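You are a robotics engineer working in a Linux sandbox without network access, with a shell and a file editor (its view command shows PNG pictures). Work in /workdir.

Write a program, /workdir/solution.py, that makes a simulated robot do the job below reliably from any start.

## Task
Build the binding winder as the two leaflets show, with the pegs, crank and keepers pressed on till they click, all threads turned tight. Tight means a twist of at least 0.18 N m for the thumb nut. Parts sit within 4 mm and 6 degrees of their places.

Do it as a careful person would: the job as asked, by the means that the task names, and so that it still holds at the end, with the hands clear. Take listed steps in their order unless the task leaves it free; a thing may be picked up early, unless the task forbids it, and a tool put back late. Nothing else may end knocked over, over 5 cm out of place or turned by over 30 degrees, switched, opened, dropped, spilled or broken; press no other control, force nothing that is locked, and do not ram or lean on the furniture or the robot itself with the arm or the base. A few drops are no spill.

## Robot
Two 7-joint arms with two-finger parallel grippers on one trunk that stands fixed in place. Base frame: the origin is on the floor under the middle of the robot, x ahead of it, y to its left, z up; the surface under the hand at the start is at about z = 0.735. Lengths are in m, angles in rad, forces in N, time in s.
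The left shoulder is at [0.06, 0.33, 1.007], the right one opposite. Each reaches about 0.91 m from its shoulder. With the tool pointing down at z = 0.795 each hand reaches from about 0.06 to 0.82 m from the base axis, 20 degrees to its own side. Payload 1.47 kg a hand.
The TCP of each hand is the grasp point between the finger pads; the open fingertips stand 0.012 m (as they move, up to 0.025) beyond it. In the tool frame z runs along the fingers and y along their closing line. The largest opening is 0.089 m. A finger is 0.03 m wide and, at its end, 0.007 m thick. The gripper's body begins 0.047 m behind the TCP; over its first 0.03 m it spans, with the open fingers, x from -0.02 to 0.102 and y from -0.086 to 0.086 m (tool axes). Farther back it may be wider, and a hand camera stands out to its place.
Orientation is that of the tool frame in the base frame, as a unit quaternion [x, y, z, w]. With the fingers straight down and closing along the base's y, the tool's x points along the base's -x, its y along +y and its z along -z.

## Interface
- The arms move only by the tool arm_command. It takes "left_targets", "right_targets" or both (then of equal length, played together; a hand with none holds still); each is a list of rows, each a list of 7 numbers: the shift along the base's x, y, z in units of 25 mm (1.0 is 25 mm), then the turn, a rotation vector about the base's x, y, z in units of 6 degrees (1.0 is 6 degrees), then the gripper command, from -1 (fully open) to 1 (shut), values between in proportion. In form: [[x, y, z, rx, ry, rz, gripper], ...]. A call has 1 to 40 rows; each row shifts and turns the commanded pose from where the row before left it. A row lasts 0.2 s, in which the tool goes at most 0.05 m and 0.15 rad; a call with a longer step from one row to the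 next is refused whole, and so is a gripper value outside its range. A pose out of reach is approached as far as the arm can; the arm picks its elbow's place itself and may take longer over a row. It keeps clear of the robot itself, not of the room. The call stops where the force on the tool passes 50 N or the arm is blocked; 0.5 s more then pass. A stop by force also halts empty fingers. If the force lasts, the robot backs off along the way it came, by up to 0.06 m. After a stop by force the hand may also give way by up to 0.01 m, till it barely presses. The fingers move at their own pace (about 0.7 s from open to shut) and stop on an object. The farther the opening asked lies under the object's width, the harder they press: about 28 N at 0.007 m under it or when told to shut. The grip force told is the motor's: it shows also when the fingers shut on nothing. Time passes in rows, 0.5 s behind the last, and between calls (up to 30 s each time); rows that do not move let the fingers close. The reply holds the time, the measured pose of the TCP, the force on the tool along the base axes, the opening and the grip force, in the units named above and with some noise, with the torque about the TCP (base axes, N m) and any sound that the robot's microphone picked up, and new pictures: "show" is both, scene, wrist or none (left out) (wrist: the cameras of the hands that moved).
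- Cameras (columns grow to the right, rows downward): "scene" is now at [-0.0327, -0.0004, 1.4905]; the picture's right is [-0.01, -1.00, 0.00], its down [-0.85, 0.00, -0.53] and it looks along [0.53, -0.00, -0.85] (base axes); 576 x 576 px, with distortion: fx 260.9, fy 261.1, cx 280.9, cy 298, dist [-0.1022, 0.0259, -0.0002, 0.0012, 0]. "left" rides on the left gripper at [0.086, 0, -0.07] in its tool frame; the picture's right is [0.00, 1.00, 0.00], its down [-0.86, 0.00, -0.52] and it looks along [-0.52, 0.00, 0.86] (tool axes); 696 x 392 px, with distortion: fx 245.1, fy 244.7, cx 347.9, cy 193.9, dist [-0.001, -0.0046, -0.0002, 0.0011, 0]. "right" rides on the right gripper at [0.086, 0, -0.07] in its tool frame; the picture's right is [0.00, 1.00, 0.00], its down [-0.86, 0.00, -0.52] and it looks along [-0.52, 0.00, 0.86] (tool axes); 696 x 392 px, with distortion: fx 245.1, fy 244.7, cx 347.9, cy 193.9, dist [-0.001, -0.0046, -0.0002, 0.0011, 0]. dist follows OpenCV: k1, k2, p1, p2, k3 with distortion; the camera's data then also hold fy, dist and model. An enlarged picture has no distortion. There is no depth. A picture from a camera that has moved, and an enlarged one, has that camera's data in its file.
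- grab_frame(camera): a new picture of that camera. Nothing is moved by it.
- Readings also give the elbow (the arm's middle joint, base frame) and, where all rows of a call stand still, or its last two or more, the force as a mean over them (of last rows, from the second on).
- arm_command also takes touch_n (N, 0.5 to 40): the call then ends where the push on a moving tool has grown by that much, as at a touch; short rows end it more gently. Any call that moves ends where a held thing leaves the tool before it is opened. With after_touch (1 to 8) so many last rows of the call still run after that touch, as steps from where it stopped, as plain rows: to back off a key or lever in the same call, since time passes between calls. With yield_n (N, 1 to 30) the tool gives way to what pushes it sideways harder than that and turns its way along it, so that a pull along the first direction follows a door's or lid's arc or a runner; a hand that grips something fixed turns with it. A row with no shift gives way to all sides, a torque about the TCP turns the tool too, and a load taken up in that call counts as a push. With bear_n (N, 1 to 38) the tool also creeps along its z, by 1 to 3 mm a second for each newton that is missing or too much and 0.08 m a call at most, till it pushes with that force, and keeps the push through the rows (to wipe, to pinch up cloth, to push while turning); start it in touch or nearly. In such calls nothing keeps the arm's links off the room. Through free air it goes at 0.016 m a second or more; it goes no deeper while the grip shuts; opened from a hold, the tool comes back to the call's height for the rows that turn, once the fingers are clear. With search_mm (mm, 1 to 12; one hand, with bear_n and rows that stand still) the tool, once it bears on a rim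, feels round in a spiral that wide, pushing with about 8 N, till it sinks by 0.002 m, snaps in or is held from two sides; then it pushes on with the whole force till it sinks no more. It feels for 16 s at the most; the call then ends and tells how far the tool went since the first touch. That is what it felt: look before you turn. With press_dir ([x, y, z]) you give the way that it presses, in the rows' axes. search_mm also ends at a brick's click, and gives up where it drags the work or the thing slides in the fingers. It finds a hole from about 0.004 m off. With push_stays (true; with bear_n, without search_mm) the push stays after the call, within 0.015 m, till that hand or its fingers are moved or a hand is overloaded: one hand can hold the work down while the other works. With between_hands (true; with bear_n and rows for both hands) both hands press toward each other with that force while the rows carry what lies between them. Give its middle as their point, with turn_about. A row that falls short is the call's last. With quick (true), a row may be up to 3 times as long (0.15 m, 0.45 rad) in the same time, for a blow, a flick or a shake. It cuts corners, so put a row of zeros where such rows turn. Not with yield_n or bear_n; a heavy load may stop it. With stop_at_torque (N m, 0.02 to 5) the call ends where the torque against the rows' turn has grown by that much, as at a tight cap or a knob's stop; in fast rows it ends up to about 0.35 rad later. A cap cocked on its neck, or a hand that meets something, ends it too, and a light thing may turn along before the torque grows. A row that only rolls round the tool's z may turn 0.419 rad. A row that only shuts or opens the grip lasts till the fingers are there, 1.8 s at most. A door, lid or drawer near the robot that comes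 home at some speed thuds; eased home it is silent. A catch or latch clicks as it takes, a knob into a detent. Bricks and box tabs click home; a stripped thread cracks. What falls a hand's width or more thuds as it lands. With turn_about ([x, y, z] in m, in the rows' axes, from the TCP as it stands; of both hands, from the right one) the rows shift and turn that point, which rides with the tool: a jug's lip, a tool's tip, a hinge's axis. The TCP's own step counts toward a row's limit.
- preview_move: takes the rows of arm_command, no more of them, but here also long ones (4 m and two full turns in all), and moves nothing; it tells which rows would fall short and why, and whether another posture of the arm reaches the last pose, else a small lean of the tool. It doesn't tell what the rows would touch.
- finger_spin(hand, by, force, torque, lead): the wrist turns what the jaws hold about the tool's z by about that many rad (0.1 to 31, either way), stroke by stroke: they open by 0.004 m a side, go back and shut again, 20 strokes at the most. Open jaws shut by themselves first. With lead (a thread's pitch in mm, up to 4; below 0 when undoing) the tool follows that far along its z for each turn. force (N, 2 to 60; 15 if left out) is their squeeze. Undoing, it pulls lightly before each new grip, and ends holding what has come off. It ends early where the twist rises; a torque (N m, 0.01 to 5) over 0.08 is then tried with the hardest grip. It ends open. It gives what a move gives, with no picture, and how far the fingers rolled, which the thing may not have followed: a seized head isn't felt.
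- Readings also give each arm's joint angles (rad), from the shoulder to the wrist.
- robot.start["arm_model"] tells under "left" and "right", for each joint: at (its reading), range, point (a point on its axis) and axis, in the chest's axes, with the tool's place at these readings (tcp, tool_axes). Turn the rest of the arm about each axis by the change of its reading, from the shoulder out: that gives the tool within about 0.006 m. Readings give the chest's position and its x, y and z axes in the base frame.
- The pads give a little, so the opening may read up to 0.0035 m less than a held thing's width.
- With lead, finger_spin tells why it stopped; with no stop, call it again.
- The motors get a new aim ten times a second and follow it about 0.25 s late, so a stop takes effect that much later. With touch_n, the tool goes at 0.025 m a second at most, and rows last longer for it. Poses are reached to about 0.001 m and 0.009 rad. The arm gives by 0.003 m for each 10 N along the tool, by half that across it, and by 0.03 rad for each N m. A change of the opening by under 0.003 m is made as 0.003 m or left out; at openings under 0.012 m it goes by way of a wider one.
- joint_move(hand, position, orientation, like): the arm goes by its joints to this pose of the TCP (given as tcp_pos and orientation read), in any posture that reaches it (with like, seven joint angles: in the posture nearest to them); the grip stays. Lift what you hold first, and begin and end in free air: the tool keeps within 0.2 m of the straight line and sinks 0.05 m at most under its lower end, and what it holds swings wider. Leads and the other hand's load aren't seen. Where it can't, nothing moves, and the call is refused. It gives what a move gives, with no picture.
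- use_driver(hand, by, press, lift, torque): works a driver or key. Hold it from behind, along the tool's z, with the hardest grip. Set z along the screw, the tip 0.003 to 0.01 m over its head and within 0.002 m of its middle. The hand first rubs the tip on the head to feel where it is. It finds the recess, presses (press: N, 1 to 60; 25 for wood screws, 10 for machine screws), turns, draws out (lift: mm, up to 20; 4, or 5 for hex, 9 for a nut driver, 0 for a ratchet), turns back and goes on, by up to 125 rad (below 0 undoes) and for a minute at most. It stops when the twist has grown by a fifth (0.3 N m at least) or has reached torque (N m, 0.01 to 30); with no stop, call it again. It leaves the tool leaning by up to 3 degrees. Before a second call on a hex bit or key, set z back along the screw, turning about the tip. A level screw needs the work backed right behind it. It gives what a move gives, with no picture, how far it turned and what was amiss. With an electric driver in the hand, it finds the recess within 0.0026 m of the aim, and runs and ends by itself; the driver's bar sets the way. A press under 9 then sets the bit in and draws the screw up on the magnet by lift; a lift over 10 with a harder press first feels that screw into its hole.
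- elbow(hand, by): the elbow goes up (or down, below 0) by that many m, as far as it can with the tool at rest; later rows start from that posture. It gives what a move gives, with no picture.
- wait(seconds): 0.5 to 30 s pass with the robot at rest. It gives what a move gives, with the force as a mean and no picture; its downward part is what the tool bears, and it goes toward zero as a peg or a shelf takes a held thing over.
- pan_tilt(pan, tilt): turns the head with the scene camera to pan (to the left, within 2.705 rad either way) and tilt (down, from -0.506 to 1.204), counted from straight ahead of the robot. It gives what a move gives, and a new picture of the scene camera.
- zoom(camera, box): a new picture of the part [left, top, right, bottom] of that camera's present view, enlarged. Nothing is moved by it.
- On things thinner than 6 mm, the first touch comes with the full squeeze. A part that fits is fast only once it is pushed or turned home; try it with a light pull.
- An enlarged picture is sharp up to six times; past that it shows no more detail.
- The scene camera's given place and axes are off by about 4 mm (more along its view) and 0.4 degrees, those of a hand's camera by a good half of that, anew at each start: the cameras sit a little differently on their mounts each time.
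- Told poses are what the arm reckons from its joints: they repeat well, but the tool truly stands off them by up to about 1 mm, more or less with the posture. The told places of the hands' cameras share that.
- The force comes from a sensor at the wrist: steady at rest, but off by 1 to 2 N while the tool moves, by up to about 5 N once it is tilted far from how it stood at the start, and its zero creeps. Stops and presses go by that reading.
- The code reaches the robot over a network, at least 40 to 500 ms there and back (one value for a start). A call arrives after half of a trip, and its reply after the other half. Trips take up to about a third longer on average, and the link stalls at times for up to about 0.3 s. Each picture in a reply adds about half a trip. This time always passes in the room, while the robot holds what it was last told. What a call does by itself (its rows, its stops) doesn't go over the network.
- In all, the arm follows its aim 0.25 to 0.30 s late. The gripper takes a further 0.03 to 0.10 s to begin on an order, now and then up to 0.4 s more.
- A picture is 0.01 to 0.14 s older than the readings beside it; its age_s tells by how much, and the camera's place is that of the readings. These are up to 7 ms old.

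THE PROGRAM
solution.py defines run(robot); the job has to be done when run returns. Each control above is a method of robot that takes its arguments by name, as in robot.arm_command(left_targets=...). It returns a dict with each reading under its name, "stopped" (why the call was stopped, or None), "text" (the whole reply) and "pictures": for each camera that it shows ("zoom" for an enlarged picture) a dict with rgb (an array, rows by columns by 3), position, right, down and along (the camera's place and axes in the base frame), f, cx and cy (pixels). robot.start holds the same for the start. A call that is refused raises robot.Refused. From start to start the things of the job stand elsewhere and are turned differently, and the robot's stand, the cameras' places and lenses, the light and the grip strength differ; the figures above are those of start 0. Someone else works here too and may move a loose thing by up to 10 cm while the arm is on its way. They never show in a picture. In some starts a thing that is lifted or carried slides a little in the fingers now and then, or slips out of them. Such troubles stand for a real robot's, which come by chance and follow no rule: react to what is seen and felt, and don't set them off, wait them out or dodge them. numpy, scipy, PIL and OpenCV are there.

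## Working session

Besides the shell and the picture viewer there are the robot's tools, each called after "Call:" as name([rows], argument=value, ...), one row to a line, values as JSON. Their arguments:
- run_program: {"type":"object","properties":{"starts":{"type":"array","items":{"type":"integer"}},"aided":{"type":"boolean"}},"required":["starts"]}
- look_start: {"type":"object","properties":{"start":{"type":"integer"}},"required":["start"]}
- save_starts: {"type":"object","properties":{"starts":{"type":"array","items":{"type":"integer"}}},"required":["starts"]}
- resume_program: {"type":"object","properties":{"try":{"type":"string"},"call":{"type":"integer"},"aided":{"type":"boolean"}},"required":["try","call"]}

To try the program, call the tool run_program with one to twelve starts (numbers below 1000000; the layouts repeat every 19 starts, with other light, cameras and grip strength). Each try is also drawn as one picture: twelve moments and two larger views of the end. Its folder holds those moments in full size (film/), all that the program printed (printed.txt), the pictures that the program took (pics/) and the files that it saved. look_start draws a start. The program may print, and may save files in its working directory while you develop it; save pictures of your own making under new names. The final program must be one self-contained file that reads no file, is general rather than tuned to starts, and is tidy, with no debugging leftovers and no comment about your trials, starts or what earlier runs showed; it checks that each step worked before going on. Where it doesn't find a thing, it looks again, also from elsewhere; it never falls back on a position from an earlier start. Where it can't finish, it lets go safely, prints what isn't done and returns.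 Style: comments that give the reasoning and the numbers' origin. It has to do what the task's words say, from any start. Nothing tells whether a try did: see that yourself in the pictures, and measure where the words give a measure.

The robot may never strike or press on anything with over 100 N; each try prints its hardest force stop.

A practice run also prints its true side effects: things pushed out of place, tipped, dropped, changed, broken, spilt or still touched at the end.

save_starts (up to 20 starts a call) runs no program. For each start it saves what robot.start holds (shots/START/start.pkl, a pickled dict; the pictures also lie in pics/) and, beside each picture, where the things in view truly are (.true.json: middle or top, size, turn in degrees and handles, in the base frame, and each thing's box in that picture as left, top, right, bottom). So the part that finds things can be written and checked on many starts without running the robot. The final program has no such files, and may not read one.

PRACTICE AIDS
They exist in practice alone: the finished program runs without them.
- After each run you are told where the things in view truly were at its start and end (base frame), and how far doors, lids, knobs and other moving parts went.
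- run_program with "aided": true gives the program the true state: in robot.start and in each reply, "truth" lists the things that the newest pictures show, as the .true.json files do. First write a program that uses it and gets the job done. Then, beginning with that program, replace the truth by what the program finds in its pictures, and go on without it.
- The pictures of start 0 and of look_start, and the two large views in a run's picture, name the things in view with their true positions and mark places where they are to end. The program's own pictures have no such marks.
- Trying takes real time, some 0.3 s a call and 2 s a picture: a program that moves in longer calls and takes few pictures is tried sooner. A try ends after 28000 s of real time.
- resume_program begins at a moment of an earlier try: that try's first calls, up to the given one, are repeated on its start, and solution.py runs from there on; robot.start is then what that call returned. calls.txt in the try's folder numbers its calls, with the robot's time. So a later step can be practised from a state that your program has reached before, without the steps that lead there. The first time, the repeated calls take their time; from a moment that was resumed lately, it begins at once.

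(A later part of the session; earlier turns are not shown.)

```bash
cd /workdir; cat src/h_grips.py
```

```text
# ---------------------------------------------------------------------------------------------
# Grips
# ---------------------------------------------------------------------------------------------

def patch(xs, ys, zs):
    """Points a millimetre apart in a box."""
    return np.stack(np.meshgrid(*[np.arange(low, high + 0.5) for low, high in (xs, ys, zs)]), -1).reshape(-1, 3) * MM


ON_AXIS = (0, 0)
# How a part can be pinched: the closing line, the width (mm), and where the pads can bear, midway between them.
PINCHES = {
    "axle": [(EY, 10, patch(ON_AXIS, ON_AXIS, (100, 132)))],
    "roll": [(EY, 56, patch(ON_AXIS, ON_AXIS, (1, 31)))],
    "disc": [(EY, 25, patch(ON_AXIS, ON_AXIS, (6, 13)))],
    "nut": [(heading(15 * DEG), 30, patch(ON_AXIS, ON_AXIS, (1, 12)))],
    "crank": [(EX, 57, patch((17.5, 17.5), ON_AXIS, (1, 13))), (EY, 22, patch(ON_AXIS, ON_AXIS, (1, 16))),
              (UP, 17, patch((-7, 7), (-7, 7), (8.5, 8.5)))],
    "peg": [(EY, 12, patch(ON_AXIS, ON_AXIS, (20, 49))), (EY, 12, patch(ON_AXIS, ON_AXIS, (2, 16))),
            (UP, 63, patch((-1, 1), (-1, 1), (31.5, 31.5)))],
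    "upright": [(EY, 44, patch((-10, 10), ON_AXIS, (40, 92))), (EX, 20, patch(ON_AXIS, (-22, 22), (40, 92)))],
    "keeper": [(EY, 44, patch((-8, 8), ON_AXIS, (11, 19))), (EX, 20, patch(ON_AXIS, (-20, 20), (11, 19)))],
    "reel": [(EY, 22, patch(ON_AXIS, ON_AXIS, (121, 136))),
             (UP, 42, np.vstack([circle(0, 0, 53, r, 72) for r in range(17, 45, 3)]) * MM)],
}
PAD_HALF_WIDTH, PAD_LENGTH = 14.5 * MM, 36 * MM
STAND_OFF = 0.08                # the hand comes in and leaves along its fingers, over this length


class Grips:
    """Ways to hold a kind of part, as (tool's pose in the part, width, cost, key shared by grips turned alike)."""

    def __init__(self, kind, grips, proven=False):
        self.kind, self.proven = kind, proven
        self.poses, self.widths, self.costs, self.keys = (np.array(column) for column in zip(*grips))
        self.tested = {}

    def clears(self, g, opening):
        """Whether the fingers get round the part at this opening, and close with only the pads touching it."""
        if not self.proven and (g, opening) not in self.tested:
            skin = carry(inverse(self.poses[g]), SHAPES[self.kind].skin) - UP * MM
            self.tested[g, opening] = gripper(self.widths[g] + 3 * MM).gap(skin, MM) > 0.4 * MM and all(
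                gripper(opening).gap(skin + UP * back * MM, MM) > 0.4 * MM for back in (0, 12, 25, 45))
        return self.proven or self.tested[g, opening]

    def lowest(self, poses):
        """Height of the gripper's lowest corner, for each grip and each of the part's poses."""
        heights = self.poses[:, :3, 3] @ poses[:, 2, :3].T + poses[:, 2, 3]
        for key in np.unique(self.keys):
            alike = self.keys == key
            hull = gripper(self.widths[alike][0])
            heights[alike] += (hull.corners @ self.poses[alike][0, :3, :3].T @ poses[:, 2, :3].T
                               - hull.corner_margins[:, None]).min(0)
        return heights


@functools.lru_cache(maxsize=None)
def grips_for(kind):
    """All grips: from every 15 degrees round the closing line, at several depths and sideways shifts."""
    grips, keys = [], itertools.count()
    for closing, width, points in PINCHES[kind]:
        first = EX if closing is UP else -UP
        for angle, flip in itertools.product(np.arange(24) * 15 * DEG, (1,) if kind in ROUND else (1, -1)):
            R, key = tool_pose((0, 0, 0), closing * flip, rot(closing * angle) @ first)[:3, :3], next(keys)
            local = points @ R
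            start = np.array([local[:, 0].mean(), local[0, 1], local[:, 2].min()])
            for shift, depth in itertools.product((0, -6, 6, -11, 11), (3, 4.5, 6, 7.5, 9, 11, 14, 18, 23, 29)):
                tip = start + np.array([shift, 0, depth]) * MM
                across, behind = local[:, 0] - tip[0], tip[2] - local[:, 2]
                held = (np.abs(across) < PAD_HALF_WIDTH) & (behind > 0) & (behind < PAD_LENGTH)
                if held.sum() < 5 or behind[held].max() < 2.5 * MM:
                    continue
                # A hold is good if it is spread out, lies in the middle of the pads and is not just at their tips.
                spread = np.sqrt(12 * (across[held].var() + behind[held].var()))
                cost = 8 * MM / spread + 0.6 * (across[held].mean() / PAD_HALF_WIDTH) ** 2 + 2 * MM / behind[held].max()
                grips.append((pose(R, R @ (tip - UP * fingertip(width * MM))), width * MM, cost, key))
    return Grips(kind, grips)


def equivalents(kind, T, taking, seated):
    """The poses that are as good as T.  A round part's two ends are told apart when it is taken."""
    spins = [spin(a * 15 * DEG) for a in range(24 if kind in ROUND or (seated and kind == "crank") else 1)]
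    twins = TWINS.get(kind, []) if taking or kind not in ROUND else []
    return [T @ twin @ S for twin in [np.eye(4), *twins] for S in spins]


# ---------------------------------------------------------------------------------------------
# Planning how a part gets from one place to another
# ---------------------------------------------------------------------------------------------

FAIR_COST = 6.0                 # easy transfers cost under 3; over this the arm is strained or the room is tight


class Seat:
    """A part's place on its carrier.  It goes on along the carrier's z, touching over the last travel mm;
    it may be let go up to drop mm short, where the fingers have no room to go on."""

    def __init__(self, kind, carrier, offset, travel, drop=0):
        self.kind, self.carrier, self.offset, self.travel, self.drop = kind, carrier, offset, travel * MM, drop * MM

    @property
    def T(self):
        return self.carrier.T @ self.offset

    @property
    def axis(self):
        return self.carrier.T[:3, 2]


class Reach:
    """How a hand gets to a part's place: the tool's poses on the way, and the posture to begin in."""

    def __init__(self, site, g, v, opening, path, q, cost):
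        self.hand, self.seat, self.grip, self.width = site.hand, site.seat, site.grips.poses[g], site.grips.widths[g]
        self.part, self.short, self.care = site.poses[v], site.shorts[v], site.room.care
        self.opening, self.path, self.q, self.cost = opening, path, q, cost


class Site:
    """A place where one hand takes a part or leaves it, and which of the grips can be used there."""

    def __init__(self, room, hand, grips, T, taking, seat=None, near=None):
        self.room, self.hand, self.grips, self.taking, self.seat, self.near = room, hand, grips, taking, seat, near
        self.rise = seat.axis * (seat.travel + 0.035) if seat else UP * 0.06
        poses = equivalents(grips.kind, T, taking, seat is not None)
        # A part that has slid up between the fingers may no longer reach the board before they do.
        drop = 0 if taking else seat.drop if seat else 4 * MM * grips.proven
        shorts = [0, drop] if drop else [0]
        self.poses = np.array([shifted(P, unit(self.rise) * short) for short in shorts for P in poses])
        self.shorts = np.repeat(shorts, len(poses))
        self.rough = self.rough_costs(min(BOARD_Z, carry(T, SHAPES[grips.kind].corners)[:, 2].min()))
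        self.found, self.out_of_reach = {}, set()

    def rough_costs(self, floor):
        """For every grip and pose: best with the fingers down, the camera looking down and the wrist well in reach."""
        tools = self.poses[None] @ self.grips.poses[:, None]
        tilt = np.arccos(np.clip(-tools[..., 2, 2], -1, 1))
        sight = np.arccos(np.clip(-tools[..., 2, :3] @ unit(UP * 0.02 - CAMERA_MOUNT[:3, 3]), -1, 1))
        stretch = np.linalg.norm(tools[..., :3, 3] - WRIST[2] * tools[..., :3, 2] - SHOULDER[self.hand], axis=-1)
        costs = 0.4 * tilt ** 2 + 3 * np.maximum(0, sight - 55 * DEG) ** 2 + 40 * np.maximum(0, stretch - 0.55) ** 2 \
            + 40 * np.maximum(0, 0.3 - stretch) ** 2 + 40 * self.shorts
        if self.seat:
            # Seen from straight behind, a part hides its own leading end.
            costs += 10 * np.maximum(0, 20 * DEG - sight) ** 2
        if self.near is not None:
            turn = np.einsum("...ij,ij", tools[..., :3, :3], tool_at(self.hand, self.near)[:3, :3])
            costs += 3 * (3 - turn)
        return np.where((tilt < 97 * DEG) & (stretch < 0.71) & (self.grips.lowest(self.poses) > floor + self.room.care * MM), costs, np.inf)

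    def reach(self, g, v):
        room, grips = self.room, self.grips
        T, width = self.poses[v] @ grips.poses[g], grips.widths[g]
        floor = room.floor_gap(gripper(width), T)
        if floor < (0.1 + 0.9 * room.care) * MM or (grips.keys[g], v) in self.out_of_reach:
            return None
        way_in = [shifted(T, -T[:3, 2] * back) for back in (0, 0.02, 0.045, STAND_OFF)]
        way_up = [shifted(T, self.rise * share) for share in (0.2, 0.5, 1)]
        for spare, penalty in ((16 * MM, 0), (7 * MM, 0.5)):
            opening = min(width + spare, FULL_OPENING)
            gap = room.way_gap([(gripper(opening), P) for P in way_in] + [(gripper(width), P) for P in way_up])
            if gap > 0 and grips.clears(g, opening):
                break
        else:
            return None
        path = [way_in[-1], T, way_up[-1]] if self.taking else [way_up[-1], T, way_in[-1]]
        posture = room.posture(self.hand, path, self.near)
        if posture is None:
            self.out_of_reach.add((grips.keys[g], v))
            return None
        penalty += self.taking and room.hides(path[0], carry(self.poses[v], SHAPES[grips.kind].centre))
        cost = self.rough[g, v] + penalty + 4 * MM / gap - 0.4 + 0.5 * MM / floor + 0.6 * posture[1]
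        return Reach(self, g, v, opening, path, posture[0], cost)

    def best(self, g):
        """The best reach with this grip, or None."""
        if g not in self.found:
            order = [v for v in np.argsort(self.rough[g]) if np.isfinite(self.rough[g, v])]
            # Neighbouring turns are much alike: after the very best, every third is looked at first.
            order = order[:2] + order[2::3] + order[3::3] + order[4::3]
            reaches = itertools.islice(filter(None, (self.reach(g, v) for v in order)), 6)
            self.found[g] = min(reaches, key=lambda reach: reach.cost, default=None)
        return self.found[g]


def best_pair(take, leave, limit=np.inf, patience=30):
    """The cheapest grip that serves at both sites, as (cost, reach to take, reach to leave); None if none is under the limit."""
    grips, best, tried = take.grips, None, dict.fromkeys(take.grips.keys, 0)
    bounds = grips.costs + take.rough.min(1) + leave.rough.min(1)
    for g in np.argsort(bounds):
        if bounds[g] >= limit or not patience:
            break
        if tried[grips.keys[g]] < 3 and grips.clears(g, min(grips.widths[g] + 16 * MM, FULL_OPENING)) \
                and take.best(g) and leave.best(g):
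            patience -= 1
            tried[grips.keys[g]] += 1
            cost = grips.costs[g] + take.best(g).cost + leave.best(g).cost
            if cost < limit:
                best, limit = (cost, take.best(g), leave.best(g)), cost
    return best


def free_spots(world, thing, count):
    """Places on the board with room for the thing, well apart, the roomiest near the middle first."""
    grid = carry(world.board, patch((-33, 33), (-12, 12), (0.9, 0.9)) * 10)
    others = np.vstack([carry(other.T, other.shape.skin[::5]) for other in world.things if other is not thing]
                       + [carry(T, along_edges(solid.edges, 0.02)[0]) for solid, T in world.leaflets])
    room = cKDTree(others[:, :2]).query(grid[:, :2])[0] - thing.shape.radius
    edge = (np.array([0.38, 0.17]) - np.abs(carry(inverse(world.board), grid)[:, :2])).min(1) - thing.shape.radius
    merit = np.where((room > 0.015) & (edge > 0), np.minimum(room, 0.07) - 0.15 * np.linalg.norm(
        grid[:, :2] - (0.42, 0), axis=1), -np.inf)
    spots = []
    while len(spots) < count and np.isfinite(merit.max()):
        spots.append(grid[merit.argmax()])
        merit[np.linalg.norm(grid - spots[-1], axis=1) < 0.1] = -np.inf
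    return spots


def stopovers(world, thing, spots=4):
    """Poses in which a part can be set down on its way."""
    shape, kind = thing.shape, thing.kind
    # Where it can, a part is set down the way up in which it is to go on; a peg or the axle would topple.
    ups = {"peg": RESTS["peg"][:1], "axle": RESTS["axle"][1:], "crank": RESTS["crank"][:3], "reel": RESTS["reel"][:1],
           "upright": RESTS["upright"][:2], "keeper": RESTS["keeper"]}.get(kind, RESTS[kind][:1])
    for spot, up in itertools.product(free_spots(world, thing, spots), ups):
        for yaw in range(0, 1 if kind in ROUND and up[2] > 0.99 else 360, 45):
            R = rot(UP * yaw * DEG) @ swing(up, UP)
            middle = R @ shape.centre
            yield pose(R, spot - (middle[0], middle[1], (shape.corners @ R[2]).min()))


def plan_transfer(world, thing, seat, rooms):
    """How to take the thing next and where to leave it: on its seat if that goes well, or else at a stopover.

    rooms holds each hand's Room.
    """
    grips = grips_for(thing.kind)
    takes = {hand: Site(rooms[hand], hand, grips, thing.T, True, thing.seat) for hand in HANDS}
    seats = {hand: Site(rooms[hand], hand, grips, seat.T, False, seat) for hand in HANDS}

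    def cheapest(sites, targets, limit, patience):
        best = None
        for hand in HANDS:
            best = best_pair(sites[hand], targets[hand], best[0] if best else limit, patience) or best
        return best

    best = cheapest(takes, seats, np.inf, 30)
    if best and best[0] < FAIR_COST:
        return best
    # A stopover counts by the dearer of its two legs, and has to be clearly better.
    limit, blind = best[0] - 1 if best else np.inf, []
    for T in stopovers(world, thing):
        first = cheapest(takes, {hand: Site(rooms[hand], hand, grips, T, False) for hand in HANDS}, limit, 3)
        if first:
            second = cheapest({hand: Site(rooms[hand], hand, grips, T, True) for hand in HANDS}, seats, limit, 3)
            if second:
                best, limit = first, max(first[0], second[0])
                if limit < FAIR_COST - 1:
                    break
            else:
                blind.append(first)
    # With no way in two legs, any stopover that turns the part over is a step forward.
    turning = [leg for leg in blind if angle_between(leg[2].part[2, :3], leg[1].part[2, :3]) > 30 * DEG]
    return best or min(turning or blind, key=lambda leg: leg[0], default=None)
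```

```bash
cd /workdir; cat src/g_arm.py
```

```text
# ---------------------------------------------------------------------------------------------
# The arms.  Lengths and limits are those of robot.start["arm_model"], with all joints at zero.
# ---------------------------------------------------------------------------------------------

SHOULDER = {"left": np.array([0.06, 0.33, 1.007]), "right": np.array([0.06, -0.33, 1.007])}
SIDE = {"left": 1, "right": -1}
OTHER = {"left": "right", "right": "left"}
JOINT_SIGN = {"left": np.array([-1.0, 1, -1, 1, -1, 1, -1]), "right": np.ones(7)}
JOINT_LOW = np.array([-3.054, -2.024, -3.054, -0.052, -3.054, -1.658, -3.054])
JOINT_HIGH = np.array([3.054, 2.059, 3.054, 3.159, 3.054, 3.106, 3.054])
UPPER_ARM, FOREARM, WRIST = np.array([0.0525, 0, 0.293]), np.array([-0.0775, 0, 0.3425]), np.array([-0.076, 0, 0.2468])
JOINT_STIFFNESS = np.array([1500, 1500, 1000, 1000, 1000, 800, 800])    # N m/rad, from the tool's drift under a push
STRETCHED = 0.3998              # the elbow's angle when upper arm and forearm are in line
FLANGE_TO_TOOL = np.diag([-1.0, -1, 1])
# Balls that enclose upper arm, elbow, forearm and wrist; arm_balls gives their middles.
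BALL_RADII = np.array([0.075, 0.075, 0.075, 0.09, 0.065, 0.055, 0.06, 0.065, 0.05, 0.045])
# Balls (middle, radius) that enclose the trunk with the head, and the column under each shoulder.
TRUNK = np.array([(-0.03, 0, 1.0, 0.16), (-0.03, 0, 1.25, 0.13), (-0.05, 0, 1.47, 0.11)])
COLUMNS = np.array([(*SHOULDER[hand] - UP * depth, 0.085) for hand in HANDS for depth in (0, 0.07, 0.14, 0.21)])
CAMERA_MOUNT = pose(np.c_[EY, unit([-0.8566, 0, -0.516]), unit([-0.516, 0, 0.8566])], (0.0856, 0, -0.07))


def about(axis, angles):
    """Rotations about y (axis 1) or z (axis 2), for an array of angles."""
    i, j = (axis + 1) % 3, (axis + 2) % 3
    R = np.zeros(np.shape(angles) + (3, 3))
    R[..., axis, axis] = 1
    R[..., i, i] = R[..., j, j] = np.cos(angles)
    R[..., j, i] = np.sin(angles)
    R[..., i, j] = -R[..., j, i]
    return R


def links(hand, q):
    """Each link's rotation, and the places of elbow, wrist and TCP.  q may hold many postures."""
    q = np.asarray(q) * JOINT_SIGN[hand]
    R = list(itertools.accumulate((about(2 - k % 2, q[..., k]) for k in range(7)), np.matmul))
    elbow = SHOULDER[hand] + R[2] @ UPPER_ARM
    wrist = elbow + R[3] @ FOREARM
    return R, elbow, wrist, wrist + R[5] @ WRIST


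def tool_at(hand, q):
    R, _, _, tcp = links(hand, q)
    return pose(R[6] @ FLANGE_TO_TOOL, tcp)


def arm_balls(hand, q):
    R, elbow, wrist, tcp = links(hand, q)
    # The housings of elbow and wrist stand out to the arm's outer side.
    at_elbow, at_wrist = (SIDE[hand] * 0.02 * R[k][..., 1] for k in (3, 4))
    upper = [SHOULDER[hand] + (elbow - SHOULDER[hand]) * share for share in (0, 0.33, 0.66)] + [elbow + at_elbow]
    lower = [wrist - R[3][..., 2] * back + out for back, out in ((0.26, at_elbow), (0.17, 0), (0.085, at_wrist), (0, at_wrist))]
    return np.stack(upper + lower + [tcp - R[5][..., 2] * back for back in (0.25, 0.195)], -2)


def postures(hand, T):
    """Postures that reach a tool pose.  With the last joint given, the others follow in closed form."""
    q7 = np.linspace(-2.95, 2.95, 149)
    R6 = T[:3, :3] @ FLANGE_TO_TOOL @ about(2, -q7)
    to_wrist = T[:3, 3] - R6 @ WRIST - SHOULDER[hand]
    a, b = norm(UPPER_ARM), norm(FOREARM)
    bend = ((to_wrist ** 2).sum(1) - a * a - b * b) / (2 * a * b)
    q4 = STRETCHED + np.arccos(np.clip(bend, -1, 1))
    in_forearm = about(1, -q4) @ UPPER_ARM + FOREARM
    in_wrist = np.einsum("nji,nj->ni", R6, to_wrist)
    ratio = in_forearm[:, 2] / np.maximum(np.hypot(in_wrist[:, 0], in_wrist[:, 2]), 1e-9)
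    good = (np.abs(bend) < 0.97) & (np.abs(ratio) < 1)
    q7, R6, to_wrist, q4, in_forearm, in_wrist, ratio = (
        x[good] for x in (q7, R6, to_wrist, q4, in_forearm, in_wrist, ratio))
    found = []
    for wrist_side in (1, -1):
        q6 = np.arctan2(-in_wrist[:, 0], in_wrist[:, 2]) + wrist_side * np.arccos(ratio)
        R5 = R6 @ about(1, -q6)
        v = np.einsum("nji,nj->ni", R5, to_wrist)
        q5 = np.arctan2(0, in_forearm[:, 0]) - np.arctan2(v[:, 1], v[:, 0])
        R3 = R5 @ about(2, -q5) @ about(1, -q4)
        for s in (1, -1):
            found.append(np.c_[np.arctan2(s * R3[:, 1, 2], s * R3[:, 0, 2]), s * np.arccos(np.clip(R3[:, 2, 2], -1, 1)),
                               np.arctan2(s * R3[:, 2, 1], -s * R3[:, 2, 0]), q4, q5, q6, q7])
    Q = wrap(np.vstack(found)) * JOINT_SIGN[hand]
    return Q[((Q > JOINT_LOW + 0.1) & (Q < JOINT_HIGH - 0.1)).all(1)]


def strain(hand, Q):
    """How awkward postures are: best with the elbow up, untwisted, and away from limits and a stretched arm."""
    room = np.minimum(Q - JOINT_LOW, JOINT_HIGH - Q)
    return (4 * (1.3 - links(hand, Q)[1][..., 2]) + 0.15 * Q[..., 2] ** 2 + 0.06 * Q[..., 4] ** 2 + 0.05 * Q[..., 0] ** 2
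            + 4 * (np.maximum(0, 0.45 - room) ** 2).sum(-1) + 3 * np.maximum(0, STRETCHED + 0.7 - Q[..., 3]) ** 2)


def parking(hand, y, yaw, elbow_out):
    """The easiest posture with the hand high up at the robot's side, and the elbow no farther out than given."""
    Q = postures(hand, tool_down((0.33, y, 1.18), yaw))
    Q = Q[SIDE[hand] * links(hand, Q)[1][:, 1] < elbow_out]
    return Q[strain(hand, Q).argmin()]


# Parked here, an arm is out of the other's way and of the head camera's view of the table, and off the wall on the right.
PARKED = {"left": parking("left", 0.38, -35 * DEG, 0.4), "right": parking("right", -0.31, 35 * DEG, 0.295)}


def jacobian(hand, q):
    """The tool's shift and turn for each joint's turn."""
    R, elbow, wrist, tcp = links(hand, q)
    axes = np.array([R[k][:, 2 - k % 2] for k in range(7)]) * JOINT_SIGN[hand][:, None]
    levers = tcp - np.array([SHOULDER[hand]] * 3 + [elbow, wrist, wrist, tcp])
    return np.hstack([np.cross(axes, levers), axes]).T


def give(hand, q, force):
    """The shift and turn by which the arm yields to a force: in its joints, and as the task says in its tool."""
    J, R = jacobian(hand, q), tool_at(hand, q)[:3, :3]
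    in_tool = R @ (np.array([0.15, 0.15, 0.3]) * MM * (force @ R))
    return J / JOINT_STIFFNESS @ J[:3].T @ force + np.r_[in_tool, 0, 0, 0]


def follow(hand, q, T):
    """The posture near q that reaches a nearby tool pose; None if that runs into a limit."""
    for _ in range(12):
        R, _, _, tcp = links(hand, q)
        miss = np.r_[T[:3, 3] - tcp, 0.3 * cv2.Rodrigues(T[:3, :3] @ FLANGE_TO_TOOL @ R[6].T)[0].ravel()]
        if norm(miss) < 0.5 * MM:
            inside = (q > JOINT_LOW + 0.08).all() and (q < JOINT_HIGH - 0.08).all()
            return q if inside and q[3] > STRETCHED + 0.22 else None
        J = jacobian(hand, q) * np.repeat([1, 0.3], 3)[:, None]
        step = J.T @ np.linalg.solve(J @ J.T + 1e-4 * np.eye(6), miss)
        q = q + step * min(1, 0.4 / norm(step))
    return None


# ---------------------------------------------------------------------------------------------
# The grippers
# ---------------------------------------------------------------------------------------------

FULL_OPENING = 0.0888


def fingertip(width):
    """How far the fingertips stand beyond the TCP: they swing forward on 55 mm links as they close."""
    return 0.012 + np.sqrt(0.055 ** 2 - (0.035465 - (FULL_OPENING - width) / 2) ** 2) - 0.042039


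class Hull:
    """Convex pieces, each with a margin, packed for testing many points at once."""

    def __init__(self, solids, margins):
        self.solids, self.margins = solids, margins
        self.corners = np.vstack([s.corners for s in solids])
        self.corner_margins = np.repeat(margins, [len(s.corners) for s in solids])
        self.low, self.high = self.corners.min(0) - max(margins), self.corners.max(0) + max(margins)
        self.normals = np.vstack([s.normals for s in solids])
        self.offsets = np.concatenate([s.offsets + m for s, m in zip(solids, margins)])
        self.starts = np.cumsum([0] + [len(s.offsets) for s in solids[:-1]])

    def gaps(self, points):
        return np.maximum.reduceat(self.normals @ points.T - self.offsets[:, None], self.starts).min(0)

    def gap(self, points, limit):
        """The least distance to any of the points, up to the limit."""
        points = points[((points > self.low - limit) & (points < self.high + limit)).all(1)]
        return min(limit, self.gaps(points).min()) if len(points) else limit


def bracket(outline, half_width, side=1):
    return Solid([(x, side * y, z) for x in (-half_width, half_width) for y, z in outline])


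GRIPPER_BODY = [
    Solid([(a * x, b * y, z) for a in (-1, 1) for b in (-1, 1)
           for x, y, z in ((20, 32, -47), (24, 51, -75), (37.5, 51, -110), (37.5, 45, -150))]),
    lathe([(39, -150), (53, -158), (53, -172), (39, -182)], sides=8),
    cuboid((-58, -30), (-22, 22), (-120, -82)),
    Solid([(x, y, z) for y in (-14, 14) for x, z in ((75, -78), (96, -66), (110, -87), (88, -101), (30, -132), (30, -115))])]


@functools.lru_cache(maxsize=None)
def gripper_mm(width):
    half, tip = width / 2, fingertip(width * MM) / MM
    knuckle = np.interp(width, (0, 30, 89), (53, 66, 86)), np.interp(width, (0, 30, 89), (-36, -44, -68))
    solids, margins = [], []
    for side in (-1, 1):
        solids += [bracket([(half, tip), (half + 6.8, tip), (half + 6.8, tip - 40), (half, tip - 40)], 15.5, side),
                   bracket([(half + 3, tip - 7), (half + 7, tip - 7), (half + 13, tip - 11), (half + 13, tip - 42),
                            (half + 3, tip - 42)], 9, side),
                   bracket([(half + 4, tip - 41), (half + 17, tip - 39), (half + 32, tip - 55), knuckle, (45, -95),
                            (15, -75)], 11, side)]
        margins += [0, 0, 1.5 * MM]
    return Hull(solids + GRIPPER_BODY, margins + [3 * MM] * len(GRIPPER_BODY))


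def gripper(width):
    """The gripper at this opening, in the tool's frame."""
    return gripper_mm(int(np.clip(round(width / MM), 0, 88)))


LIMBS = 4


def arm_pieces(hand, q, width, tool):
    """An arm's limbs and then its gripper as (solid, pose), for telling what they hide in a picture."""
    rays = np.array([unit(d) for d in itertools.product((-1, 0, 1), repeat=3) if any(d)])
    balls = [middle + rays * 1.15 * radius for middle, radius in zip(arm_balls(hand, q), BALL_RADII)]
    shoulder = SHOULDER[hand] + np.vstack([rays * 0.12, rays * 0.08 - 0.3 * UP])
    limbs = [shoulder] + [np.vstack(balls[a:b]) for a, b in ((0, 4), (3, 8), (7, 10))]
    return [(Solid(limb / MM), np.eye(4)) for limb in limbs] + [(solid, tool) for solid in gripper(width).solids]


# ---------------------------------------------------------------------------------------------
# Clearances
# ---------------------------------------------------------------------------------------------

# The table ends this far from the board's middle.  Behind its ends are a wall (right) and another table's things (left).
TABLE_END = 0.625


class Room:
    """What one hand has to keep clear of: the things (but for those left out), the furniture and the other arm.

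    The margins shrink with care, from 1 down to 0.  Tool poses from which the work has gone wrong are shunned.
    """

    def __init__(self, world, left_out, other_arm, extra=(), care=1.0, shunned=()):
        self.care, self.shunned = care, shunned
        placed = [(thing.shape, thing.T) for thing in world.things if thing not in left_out] + list(extra)
        self.clouds = [carry(T, shape.skin) for shape, T in placed]
        # Large flat pieces are tested against the gripper's corners too, which could slip between skin points.
        large = [(SHAPES["board"].solids[0], world.board)] + [
            (shape.solids[0], T) for shape, T in placed if len(shape.solids) == 1 and shape.radius > 0.1]
        self.large = [(solid, inverse(T)) for solid, T in large]
        self.leaflets = [(solid, inverse(T)) for solid, T in world.leaflets]
        self.across = inverse(world.board)[0]
        hand, q, width = other_arm
        self.balls = np.vstack([COLUMNS, TRUNK, np.c_[arm_balls(hand, q), BALL_RADII]])
        edges = np.vstack([solid.edges for solid in gripper(width).solids])
        self.clouds.append(carry(tool_at(hand, q), along_edges(edges, 6 * MM)[0]))
        self.coarse = np.vstack([cloud[::12] for cloud in self.clouds])
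        self.centres = np.array([(cloud.min(0) + cloud.max(0)) / 2 for cloud in self.clouds])
        self.sizes = np.array([np.linalg.norm(cloud - c, axis=1).max() for cloud, c in zip(self.clouds, self.centres)])

    def furniture_gap(self, points):
        """Distances to the leaflets (with up to 8 mm for how well they are known), the wall and the next table's things."""
        sideways = points @ self.across[:3] + self.across[3]
        gaps = [TABLE_END - sideways, np.maximum(TABLE_END + 0.035 + sideways, points[..., 2] - 1.02)]
        return np.min(gaps + [solid.gap(carry(back, points)) - (12 * self.care - 4) * MM for solid, back in self.leaflets], 0)

    def floor_gap(self, hull, T):
        corners = carry(T, hull.corners)
        gaps = np.min([corners[:, 2] - TABLE_Z] + [solid.gap(carry(back, corners)) for solid, back in self.large], 0)
        return (gaps - hull.corner_margins).min()

    def things_gap(self, hull, T, limit):
        """The hull's distance from everything but the floor, up to the limit."""
        back = inverse(T)
        gap = min(limit, (self.furniture_gap(carry(T, hull.corners)) - hull.corner_margins).min(),
                  (hull.gaps(carry(back, self.balls[:, :3])) - self.balls[:, 3]).min())
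        for k in np.nonzero(hull.gaps(carry(back, self.centres)) < self.sizes + limit)[0]:
            gap = min(gap, hull.gap(carry(back, self.clouds[k]), limit))
        return gap

    def way_gap(self, way):
        """The least gap over (hull, pose) pairs, up to 10 mm; 0 if it is too small to go by."""
        (hull, T), least, limit = way[0], (0.3 + 1.7 * self.care) * MM, 10 * MM
        if hull.gap(carry(inverse(T), self.coarse), least) < least:
            return 0
        for hull, T in way:
            limit = self.things_gap(hull, T, limit)
            if limit < least:
                return 0
        return limit

    def arm_gap(self, hand, q):
        """The least distance of the arm's links from anything; q may hold many postures."""
        balls = arm_balls(hand, q)
        to_room = np.minimum(self.furniture_gap(balls), balls[..., 2] - BOARD_Z) - BALL_RADII
        to_robot = np.linalg.norm(balls[..., None, :] - self.balls[:, :3], axis=-1) - self.balls[:, 3] - BALL_RADII[:, None]
        # The shoulder stays where it is, and up to the elbow the arm stands on its column.
        to_robot[..., :5, :len(COLUMNS)] = 1
        gap = np.minimum(to_room, to_robot.min(-1))[..., 1:].min(-1)
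        # Folded up, the arm brings its wrist and gripper close to its own upper arm.
        hand_end = np.concatenate([balls[..., 7:, :], 3 * balls[..., 9:, :] - 2 * balls[..., 8:9, :]], -2)
        gap = np.minimum(gap, np.linalg.norm(hand_end[..., None, :] - balls[..., None, :4, :], axis=-1).min((-1, -2)) - 0.135)
        if np.ndim(q) == 1:
            distances = np.linalg.norm(self.coarse - balls[4:, None], axis=-1).min(1)
            gap = min(gap, (distances - BALL_RADII[4:]).min())
        return gap

    def hides(self, T, point):
        """Whether something stands between the camera of a tool at T and the point."""
        line = carry(T, CAMERA_MOUNT[:3, 3]) - point
        along = np.clip((self.coarse - point) @ line / (line @ line), 0.03 / norm(line), 1)
        return np.linalg.norm(self.coarse - point - along[:, None] * line, axis=1).min() < 9 * MM

    def posture(self, hand, path, near=None):
        """The best posture for the first tool pose from which the arm can rise and can follow the others, and its cost."""
        Q = postures(hand, path[0])
        Q = Q[self.arm_gap(hand, Q) > 0.01] if len(Q) else Q
        if not len(Q):
            return None
        costs = strain(hand, Q) + (0 if near is None else 0.05 * ((Q - near) ** 2).sum(1))
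        ill_fated = sum(name == hand and is_close(T, path[0], 0.08, 40 * DEG) for name, T in self.shunned)
        for _ in range(4):
            k = costs.argmin()
            if costs[k] > 6:
                break
            q, worst = Q[k], 0
            for T in [shifted(path[0], 0.08 * self.care * UP), *path]:
                q = follow(hand, Q[k] if T is path[0] else q, T)
                if q is None or self.arm_gap(hand, q) < 0.004:
                    break
                worst = max(worst, strain(hand, q))
            else:
                return Q[k], (costs[k] + worst) / 2 + 1.7 * ill_fated
            costs = np.where(np.abs(Q - Q[k]).max(1) < 0.35, np.inf, costs)
        return None

    def stance(self, hand, candidates, width, stand_off):
        """Of (cost, tool pose) pairs, the best that the empty hand gets to along its fingers: (cost, pose, first posture)."""
        hull, best = gripper(width), None
        for cost, T in sorted(candidates, key=lambda c: c[0]):
            if best and cost > best[0]:
                break
            way = [shifted(T, -T[:3, 2] * stand_off * share) for share in (0, 0.3, 0.6, 1)]
            gap = self.floor_gap(hull, T) > MM and self.way_gap([(hull, P) for P in way])
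            posture = gap and self.posture(hand, [way[-1], T])
            if posture and (best is None or cost + 4 * MM / gap + 0.6 * posture[1] < best[0]):
                best = cost + 4 * MM / gap + 0.6 * posture[1], T, posture[0]
        return best


# ---------------------------------------------------------------------------------------------
# Routes through free air.  joint_move turns all joints evenly from one posture to the next.
# ---------------------------------------------------------------------------------------------

def between(a, b):
    return a + np.linspace(0, 1, 3 + int(np.abs(b - a).sum() / 0.07))[:, None] * (b - a)


def short_legs(hand, a, b):
    """Stops on the way from a to b, so that no leg bows out or sinks by as much as joint_move forbids."""
    tcp = links(hand, between(a, b))[3]
    bow = np.linalg.norm(tcp - np.linspace(tcp[0], tcp[-1], len(tcp)), axis=1).max()
    if bow < 0.13 and tcp[:, 2].min() > min(tcp[0, 2], tcp[-1, 2]) - 0.03 and np.abs(b - a).max() < 2.9:
        return [b]
    return short_legs(hand, a, (a + b) / 2) + short_legs(hand, (a + b) / 2, b)


def find_route(room, hand, start, goal, hull, chance, detour=False):
    """Postures that lead from start to goal, the hull 25 mm clear of all once it is away from the ends; or None."""
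    def gap(q):
        T = tool_at(hand, q)
        return min(room.floor_gap(hull, T), room.things_gap(hull, T, 0.03), room.arm_gap(hand, q) + 0.012)

    def corners(q):
        return carry(tool_at(hand, q), hull.corners[::6])

    ends = [(corners(q), gap(q) - 1.5 * MM) for q in (start, goal)]

    def wanted(q):
        return min(0.025, *(least + 0.15 * np.linalg.norm(corners(q) - end, axis=1).max() for end, least in ends))

    @functools.lru_cache(maxsize=None)
    def clear(a, b):
        steps = between(np.array(a), np.array(b))
        return all(gap(q) > wanted(q) for first in (2, 0, 1, 3) for q in steps[first::4])

    def is_open(stops):
        return all(clear(tuple(a), tuple(b)) for a, b in zip(stops, stops[1:]))

    def ways_out(q):
        T = tool_at(hand, q)
        inward = unit((SHOULDER[hand] - T[:3, 3]) * (1, 1, 0))
        shifts = (0.07 * UP, 0.16 * UP, 0.1 * UP + 0.08 * inward, 0.06 * UP - 0.08 * T[:3, 2], -0.06 * T[:3, 2])
        return [[q]] + [[q, out] for out in (follow(hand, q, shifted(T, shift)) for shift in shifts) if out is not None]

    def routes():
        """The plain routes first, and then those from two trees of ways that grow toward each other by chance."""
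        trees = [[way for way in ways_out(q) if is_open(way)] for q in (start, goal)]
        for via in [] if detour else [[], [(start + goal) / 4 + PARKED[hand] / 2], [PARKED[hand]]]:
            for out, back in sorted(itertools.product(*trees), key=lambda ways: len(ways[0]) + len(ways[1])):
                yield out + via + back[::-1]
        for _ in range(400):
            q = start + (goal - start) * chance.random()
            q = np.clip(q + (PARKED[hand] - q) * chance.random() ** 2 + chance.normal(0, 0.3, 7), JOINT_LOW + 0.2, JOINT_HIGH - 0.2)
            if gap(q) < 0.03:
                continue
            nearest = [sorted(tree, key=lambda way: norm(way[-1] - q) + 0.3 * len(way))[:4] for tree in trees]
            out, back = (next((way + [q] for way in ways if is_open([way[-1], q])), None) for ways in nearest)
            if out and back:
                yield out + back[-2::-1]
            elif out or back:
                trees[out is None].append(out or back)

    stops = next(filter(is_open, routes()), None)
    return stops and [stop for a, b in zip(stops, stops[1:]) for stop in short_legs(hand, a, b)]
```

```bash
cd /workdir; cat src/b_shapes.py; sed -n 1,125p src/f_world.py
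```

```text
# ---------------------------------------------------------------------------------------------
# Solid models
# ---------------------------------------------------------------------------------------------

class Solid:
    """A convex piece: its corners, its face planes (normals @ x <= offsets inside) and its edges."""

    def __init__(self, corners_mm, colour=None):
        corners = np.asarray(corners_mm, float) * MM
        hull = ConvexHull(corners)
        self.corners, self.colour = corners[hull.vertices], colour
        _, first = np.unique(np.round(hull.equations, 5) + 0.0, axis=0, return_index=True)
        self.normals, self.offsets = hull.equations[first, :3], -hull.equations[first, 3]
        self.centre = (corners.min(0) + corners.max(0)) / 2
        self.radius = np.linalg.norm(corners - self.centre, axis=1).max()
        face, k = np.nonzero(hull.neighbors > np.arange(len(hull.simplices))[:, None])
        one, two = hull.equations[face, :3], hull.equations[hull.neighbors[face, k], :3]
        ends = corners[hull.simplices[face, (k + 1) % 3]], corners[hull.simplices[face, (k + 2) % 3]]
        self.edges = np.hstack([*ends, one, two])[(one * two).sum(1) < 0.99999]

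    def gap(self, points):
        """Distance of points from the piece (a little short near edges), below zero inside."""
        return (points @ self.normals.T - self.offsets).max(-1)

    def hides(self, eye, points, skin):
        """Which points the piece, grown by skin, hides from the eye."""
        rate = (points - eye) @ self.normals.T
        room = self.offsets + skin - self.normals @ eye
        t = room / np.where(np.abs(rate) < 1e-12, 1e-12, rate)
        enter = np.where(rate < -1e-12, t, 0).max(1)
        leave = np.where(rate > -1e-12, t, 1).min(1)
        return enter < np.minimum(leave, 1)


def cuboid(xs, ys, zs, colour=None):
    return Solid(list(itertools.product(xs, ys, zs)), colour)


def rounded(xs, ys, zs, radius, colour=None):
    """A cuboid with rounded edges."""
    cores = itertools.product(*[(low + radius, high - radius) for low, high in (xs, ys, zs)])
    rays = [unit(d) * radius for d in itertools.product((-1, 0, 1), repeat=3) if any(d)]
    return Solid([core + ray for core in cores for ray in rays], colour)


def circle(x, y, z, radius, sides=32):
    a = np.arange(sides) * 2 * np.pi / sides
    return np.c_[x + radius * np.cos(a), y + radius * np.sin(a), np.full(sides, float(z))]


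def lathe(profile, colour=None, sides=32, x=0.0):
    """A turned piece from (radius, height) pairs."""
    return Solid(np.vstack([circle(x, 0, z, r, sides) for r, z in profile]), colour)


def rectangle(x, y, z, half_x, half_y):
    return np.array([[x + a * half_x, y + b * half_y, z] for a, b in ((-1, -1), (1, -1), (1, 1), (-1, 1))], float)


def along_edges(edges, spacing):
    """Evenly spaced points on edges, each with the row of its edge."""
    lengths = np.linalg.norm(edges[:, 3:6] - edges[:, :3], axis=1)
    counts = np.maximum(1, np.round(lengths / spacing)).astype(int)
    index = np.repeat(np.arange(len(edges)), counts)
    share = (np.arange(len(index)) - np.repeat(np.cumsum(counts) - counts, counts) + 0.5) / counts[index]
    rows = edges[index]
    return rows[:, :3] + (rows[:, 3:6] - rows[:, :3]) * share[:, None], rows


class Shape:
    """Convex pieces, plus the rims of holes as (polygon in mm, normal of the face they lie in)."""

    def __init__(self, solids, rims=(), spacing=1.5 * MM):
        self.solids, self.rims, self.spacing = list(solids), list(rims), spacing
        self.corners = np.vstack([s.corners for s in self.solids])
        self.centre = (self.corners.min(0) + self.corners.max(0)) / 2
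        self.radius = np.linalg.norm(self.corners - self.centre, axis=1).max()
        points, rows = [], []
        for solid in self.solids:
            p, r = along_edges(solid.edges, spacing)
            # Where two pieces meet there is no edge to be seen.
            outer = np.ones(len(p), bool)
            for other in self.solids:
                if other is not solid:
                    outer &= other.gap(p) > 0.05 * MM
            points.append(p[outer])
            rows.append(r[outer])
        on_solid = sum(map(len, points))
        for polygon, normal in self.rims:
            start = polygon * MM
            p, r = along_edges(np.hstack([start, np.roll(start, 1, 0), np.tile(normal, (len(start), 2))]), spacing)
            points.append(p)
            rows.append(r)
        self.points, rows = np.vstack(points), np.vstack(rows)
        self.tangents = rows[:, 3:6] - rows[:, :3]
        self.tangents /= np.linalg.norm(self.tangents, axis=1, keepdims=True)
        self.sides = rows[:, 6:9], rows[:, 9:12]
        # Rims and creases of over 50 degrees show whenever they face the camera, other edges only as outline.
        self.sharp = ((self.sides[0] * self.sides[1]).sum(1) < 0.64) | (np.arange(len(rows)) >= on_solid)
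        self.outward = (self.sides[0] + self.sides[1]) / 2 * (np.arange(len(rows)) < on_solid)[:, None]
        self.skin = self.cover_surface(max(2.5 * MM, spacing * 1.5))

    def cover_surface(self, spacing):
        """Points all over the surface, for testing clearances."""
        found = []
        for solid in self.solids:
            low, high = solid.corners.min(0), solid.corners.max(0)
            axes = [np.linspace(a, b, int(np.ceil((b - a) / spacing)) + 1) for a, b in zip(low, high)]
            grid = np.stack(np.meshgrid(*axes, indexing="ij"), -1).reshape(-1, 3)
            gaps = (grid @ solid.normals.T - solid.offsets).astype(np.float32)
            near = np.abs(gaps.max(1)) < 0.55 * spacing
            face = gaps[near].argmax(1)
            onto = grid[near] - solid.normals[face] * gaps[near].max(1)[:, None]
            found += [onto[solid.gap(onto) < 0.2 * MM], solid.corners]
        return np.vstack(found)

    def moved(self, T):
        """Pieces and rims in another frame, to be joined into a larger shape."""
        return ([Solid(carry(T, s.corners) / MM, s.colour) for s in self.solids],
                [(carry(T, polygon * MM) / MM, T[:3, :3] @ normal) for polygon, normal in self.rims])


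def bore(radius, bottom, top):
    return [(circle(0, 0, top, radius), UP), (circle(0, 0, bottom, radius), -UP)]


def prong(side):
    """Half of an upright, 20 x 44 x 92 mm; its rounded edges make it look 0.3 mm smaller all round."""
    outline = [(5.8, 0), (21.7, 0), (21.7, 91.7), (7.9, 91.7), (5.8, 88)]
    return Solid([(x, side * y, z) for x in (-9.7, 9.7) for y, z in outline], "brown")


# Each part has its origin in the middle of its underside and z along the way it is put on.
SHAPES = {
    "board": Shape([cuboid((-380, 380), (-170, 170), (0, 9))], spacing=12 * MM),
    "base": Shape([cuboid((-85, 85), (-75, 75), (0, 22), "wood")],
                  [(rectangle(x, 25, 22, 10.5, 22.5), UP) for x in (-45, 45)]
                  + [(circle(x, -52, 22, 6.4, 16), UP) for x in (-22, 22)], spacing=3 * MM),
    "block": Shape([cuboid((-110, 110), (-40, 40), (0, 26), "wood")],
                   [(circle(x, 0, 26, r, 16), UP) for x, r in ((-85, 6.5), (0, 5.5), (85, 6.5))], spacing=3 * MM),
    "axle": Shape([lathe([(4, 0), (5, 1), (5, 26)], sides=24), lathe([(12.5, 26), (12.5, 32)], "teal"),
                   lathe([(44.3, 32), (45, 32.7), (45, 36.3), (44.3, 37)], "teal", 64),
                   lathe([(5, 37), (5, 133), (4, 134)], sides=24)], [(circle(0, 0, 134, 4, 24), UP)], spacing=2 * MM),
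    "roll": Shape([lathe([(28, 0), (28, 32)], "pink", 48)], bore(8.7, 0, 32) + bore(5.7, 0, 32), spacing=2 * MM),
    "disc": Shape([lathe([(44.3, 0), (45, 0.7), (45, 4.3), (44.3, 5)], "teal", 64),
                   lathe([(12.5, 5), (12.5, 13)], "teal")], bore(5.4, 0, 13), spacing=2 * MM),
    "nut": Shape([lathe([(15.5, 0), (15.5, 12)], "black", 12)], bore(5.7, 0, 12), spacing=1 * MM),
    "crank": Shape([lathe([(11, 0), (11, 17)], "red"), rounded((7, 46), (-7, 7), (0.5, 12.5), 2.5, "red"),
                    lathe([(4, 12), (4, 16)], "wood", 16, 38),
                    lathe([(4, 16), (7, 19.5), (7, 36.5), (5, 38.5)], "wood", 24, 38)],
                   [(circle(0, 0, 0, 5.3), -UP)], spacing=1 * MM),
    "peg": Shape([lathe([(5, 0), (6, 1), (6, 50.5)], "gold", 24),
                  lathe([(6, 50.5), (8, 55), (8, 59), (3.9, 63)], "gold", 24)], spacing=1 * MM),
    "upright": Shape([prong(-1), prong(1), cuboid((-9.7, 9.7), (-5.8, 5.8), (0, 71), "brown")]),
    "keeper": Shape([rounded((-9.85, 9.85), (-21.85, 21.85), (9, 19.85), 1.5, "black"),
                     cuboid((-9.5, 9.5), (-5.3, 5.3), (0, 10), "black")], spacing=1 * MM),
}


def joined(*pieces):
    """One shape from (shape, pose) pairs."""
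    moved = [shape.moved(T) for shape, T in pieces]
    return Shape(sum((m[0] for m in moved), []), sum((m[1] for m in moved), []), spacing=2 * MM)


# Heights of the reel's parts on the axle, in mm.  The nut meets the thread 9 mm above its seat.
SEATS = {"roll": 37, "disc": 69, "nut": 82, "crank": 120}
THREAD_START, AXLE_LENGTH = 91, 134
ROUND_NUT = Shape([lathe([(15.2, 0), (15.2, 12)], "black")])    # on the reel its turn is not known
REEL = [(SHAPES["axle"], np.eye(4))]
for layer in SEATS:
    REEL.append((ROUND_NUT if layer == "nut" else SHAPES[layer], at_mm(0, 0, SEATS[layer])))
    SHAPES["axle+" + layer] = joined(*REEL)
SHAPES["reel"] = SHAPES.pop("axle+crank")

# Turns that leave a part looking the same; parts in ROUND may also be turned about z at will.
HALF_TURN = spin(np.pi)
TWINS = {"upright": [HALF_TURN], "keeper": [HALF_TURN], "block": [HALF_TURN],
         "roll": [pose(rot(EX * np.pi), (0, 0, 32 * MM))], "nut": [pose(rot(EX * np.pi), (0, 0, 12 * MM))]}
ROUND = ("axle", "roll", "disc", "nut", "peg", "axle+roll", "axle+disc", "axle+nut")


def resting_side(shape, middle_mm, up):
    """Which way is up for a part that lies on the face of its hull that is under its middle."""
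    planes = ConvexHull(shape.corners).equations
    rate = -planes[:, :3] @ unit(up)
    depth = -(planes[:, :3] @ np.array(middle_mm) * MM + planes[:, 3]) / np.maximum(rate, 1e-9)
    return -planes[depth.argmin(), :3]


# The ways each part can lie, as the direction in the part that then points up; the usual one first.
RESTS = {kind: [resting_side(SHAPES[kind], middle, up) for up in ups] for kind, middle, ups in (
    ("base", (0, 0, 11), [UP]), ("block", (0, 0, 13), [UP]),
    ("axle", (0, 0, 50), [UP, EX, EX + UP]), ("roll", (0, 0, 16), [UP, EX]), ("disc", (0, 0, 3), [UP, -UP]),
    ("nut", (0, 0, 6), [UP, heading(15 * DEG)]), ("peg", (0, 0, 33), [EX, UP]),
    ("crank", (15, 0, 11), [EY, -EY, UP, -UP]), ("upright", (0, 0, 44), [UP, EX, EY]),
    ("keeper", (0, 0, 13), [UP, -UP, EX, EY + UP, EY]),
    ("reel", (0, 0, 55), [heading(a * 45 * DEG) for a in (4, 3, 5, 2, 6, 1, 7)]))}


# ---------------------------------------------------------------------------------------------
# What is where
# ---------------------------------------------------------------------------------------------

FLATS = ("base", "block")       # these stay where they are, and the other parts go on them


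class Thing:
    """A part.  Its pose is kept relative to its carrier, if it has one: a hand, or the part on which it has its seat."""

    def __init__(self, kind, T):
        self.kind, self.carrier, self.seat, self.offset = kind, None, None, T

    @property
    def shape(self):
        return SHAPES[self.kind]

    @property
    def T(self):
        return self.offset if self.carrier is None else self.carrier.T @ self.offset

    @T.setter
    def T(self, T):
        self.offset = T if self.carrier is None else inverse(self.carrier.T) @ T

    @property
    def middle(self):
        return carry(self.T, self.shape.centre)

    @property
    def corners(self):
        return carry(self.T, self.shape.corners)

    def rides_on(self, other):
        return self.carrier is other or (isinstance(self.carrier, Thing) and self.carrier.rides_on(other))

    def put(self, T, hand=None, seat=None):
        self.carrier, self.seat = seat.carrier if seat else hand, seat
        self.T = T


class World:
    def __init__(self, board, leaflets):
        self.board, self.leaflets, self.things = board, leaflets, []
        self.doubts = []        # (kind, place) for each time that a part seemed to lie somewhere and could not be had

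    def all(self, kind):
        return [thing for thing in self.things if thing.kind == kind]

    def loose(self):
        return [thing for thing in self.things if thing.carrier is None and thing.kind not in FLATS]

    def pieces(self, *left_out):
        """Every piece that may hide something, with its pose."""
        return [(s, thing.T) for thing in self.things if thing not in left_out for s in thing.shape.solids]

    def table(self):
        """Corners of the table top as far back as the leaflets: 1.25 m wide, the board near its front."""
        return carry(self.board, rectangle(0, 0.13, 0, 0.585, 0.32))

    def floor(self, points, kind=None):
        """Height of what lies under the points: table, board, or the top of the base or block."""
        height = np.full(len(points), TABLE_Z)
        flats = [thing for thing in self.things if thing.kind in FLATS and kind not in FLATS]
        for T, shape in [(self.board, SHAPES["board"])] + [(thing.T, thing.shape) for thing in flats]:
            size = shape.corners.max(0)
            top = T[2, 3] + size[2]
            # What stands beside a thing and seems to reach into it by a few millimetres does not lie on it.
            beside = points[:, 2].min() < top - 6 * MM
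            over = (np.abs(carry(inverse(T), points)[:, :2]) < size[:2] - 3 * MM * beside).all(1)
            if shape is not SHAPES["board"]:
                over &= points[:, 2] > top - 5 * MM
            height[over] = np.maximum(height[over], top)
        return height

    def settled(self, kind, T):
        """The pose lowered or raised until the part touches what is under it."""
        skin = carry(T, SHAPES[kind].skin)
        return shifted(T, -UP * (skin[:, 2] - self.floor(skin, kind)).min())

    def at_edge(self, kind, T):
        """The outward directions of those edges of the board that run under the part."""
        local = carry(inverse(self.board) @ T, SHAPES[kind].corners)
        return [self.board[:3, k] * side for k, half in ((0, 0.38), (1, 0.17)) for side in (-1, 1)
                if (side * local[:, k]).min() - 6 * MM < half < (side * local[:, k]).max() + 6 * MM]

    def resting(self, kind, tilt):
        """Knowledge for a fit: the part lies on something, within this tilt of a way in which it can lie."""
        def knowledge(T):
            expected = shifted(levelled(kind, T)[0], self.settled(kind, T)[:3, 3] - T[:3, 3])
            return near_pose(SHAPES[kind], expected, (0.02, 0.02, (0.25 + tilt) * MM), (tilt, tilt, 0.5))(T)
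        return knowledge

    def fit_resting(self, views, kind, T, reach, others=()):
        """Poses of a loose part near T, level and aslant, each with the share of its edges that were found."""
        shape = SHAPES[kind]
        fits = [fit(views, shape, levelled(kind, T)[0], self.resting(kind, 0.005), reach, others)]
        starts, middle = [] if kind in FLATS else [T], carry(fits[0][0], shape.centre)
        if shape.radius < 0.05:
            starts += [turned(fits[0][0], rot(np.cross(UP, outward) * a * DEG), middle)
                       for outward in self.at_edge(kind, T) for a in (15, 33)]
        return fits + [fit(views, shape, start, self.resting(kind, 0.3), reach, others) for start in starts]

    def overlaps(self, kind, T):
        """Whether the part would lie well inside another."""
        skin = carry(T, SHAPES[kind].skin[::3])
        return any(solid.gap(carry(inverse(thing.T), skin)).min() < -4 * MM for thing in self.things
                   if norm(thing.middle - T[:3, 3]) < thing.shape.radius + 2 * SHAPES[kind].radius
                   for solid in thing.shape.solids)

    def oddity(self, kind, T):
        """A pose that is seldom seen has to fit better by this much to be believed."""
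        level, usual = levelled(kind, T)
        slant = norm(rotvec(level[:3, :3] @ T[:3, :3].T))
        return 0.1 * (not usual) + min(1, slant / (3 * DEG)) * (0.03 if self.at_edge(kind, T) else 0.12)


def nearest_twin(kind, T, expected):
    """Of the poses in which the part looks as it does at T, the one that is turned least from the expected one."""
    twins = [T @ twin for twin in [np.eye(4), *TWINS.get(kind, [])]]
    if kind in ROUND:
        between = [P[:3, :3].T @ expected[:3, :3] for P in twins]
        twins = [P @ spin(np.arctan2(R[1, 0] - R[0, 1], R[0, 0] + R[1, 1])) for P, R in zip(twins, between)]
```

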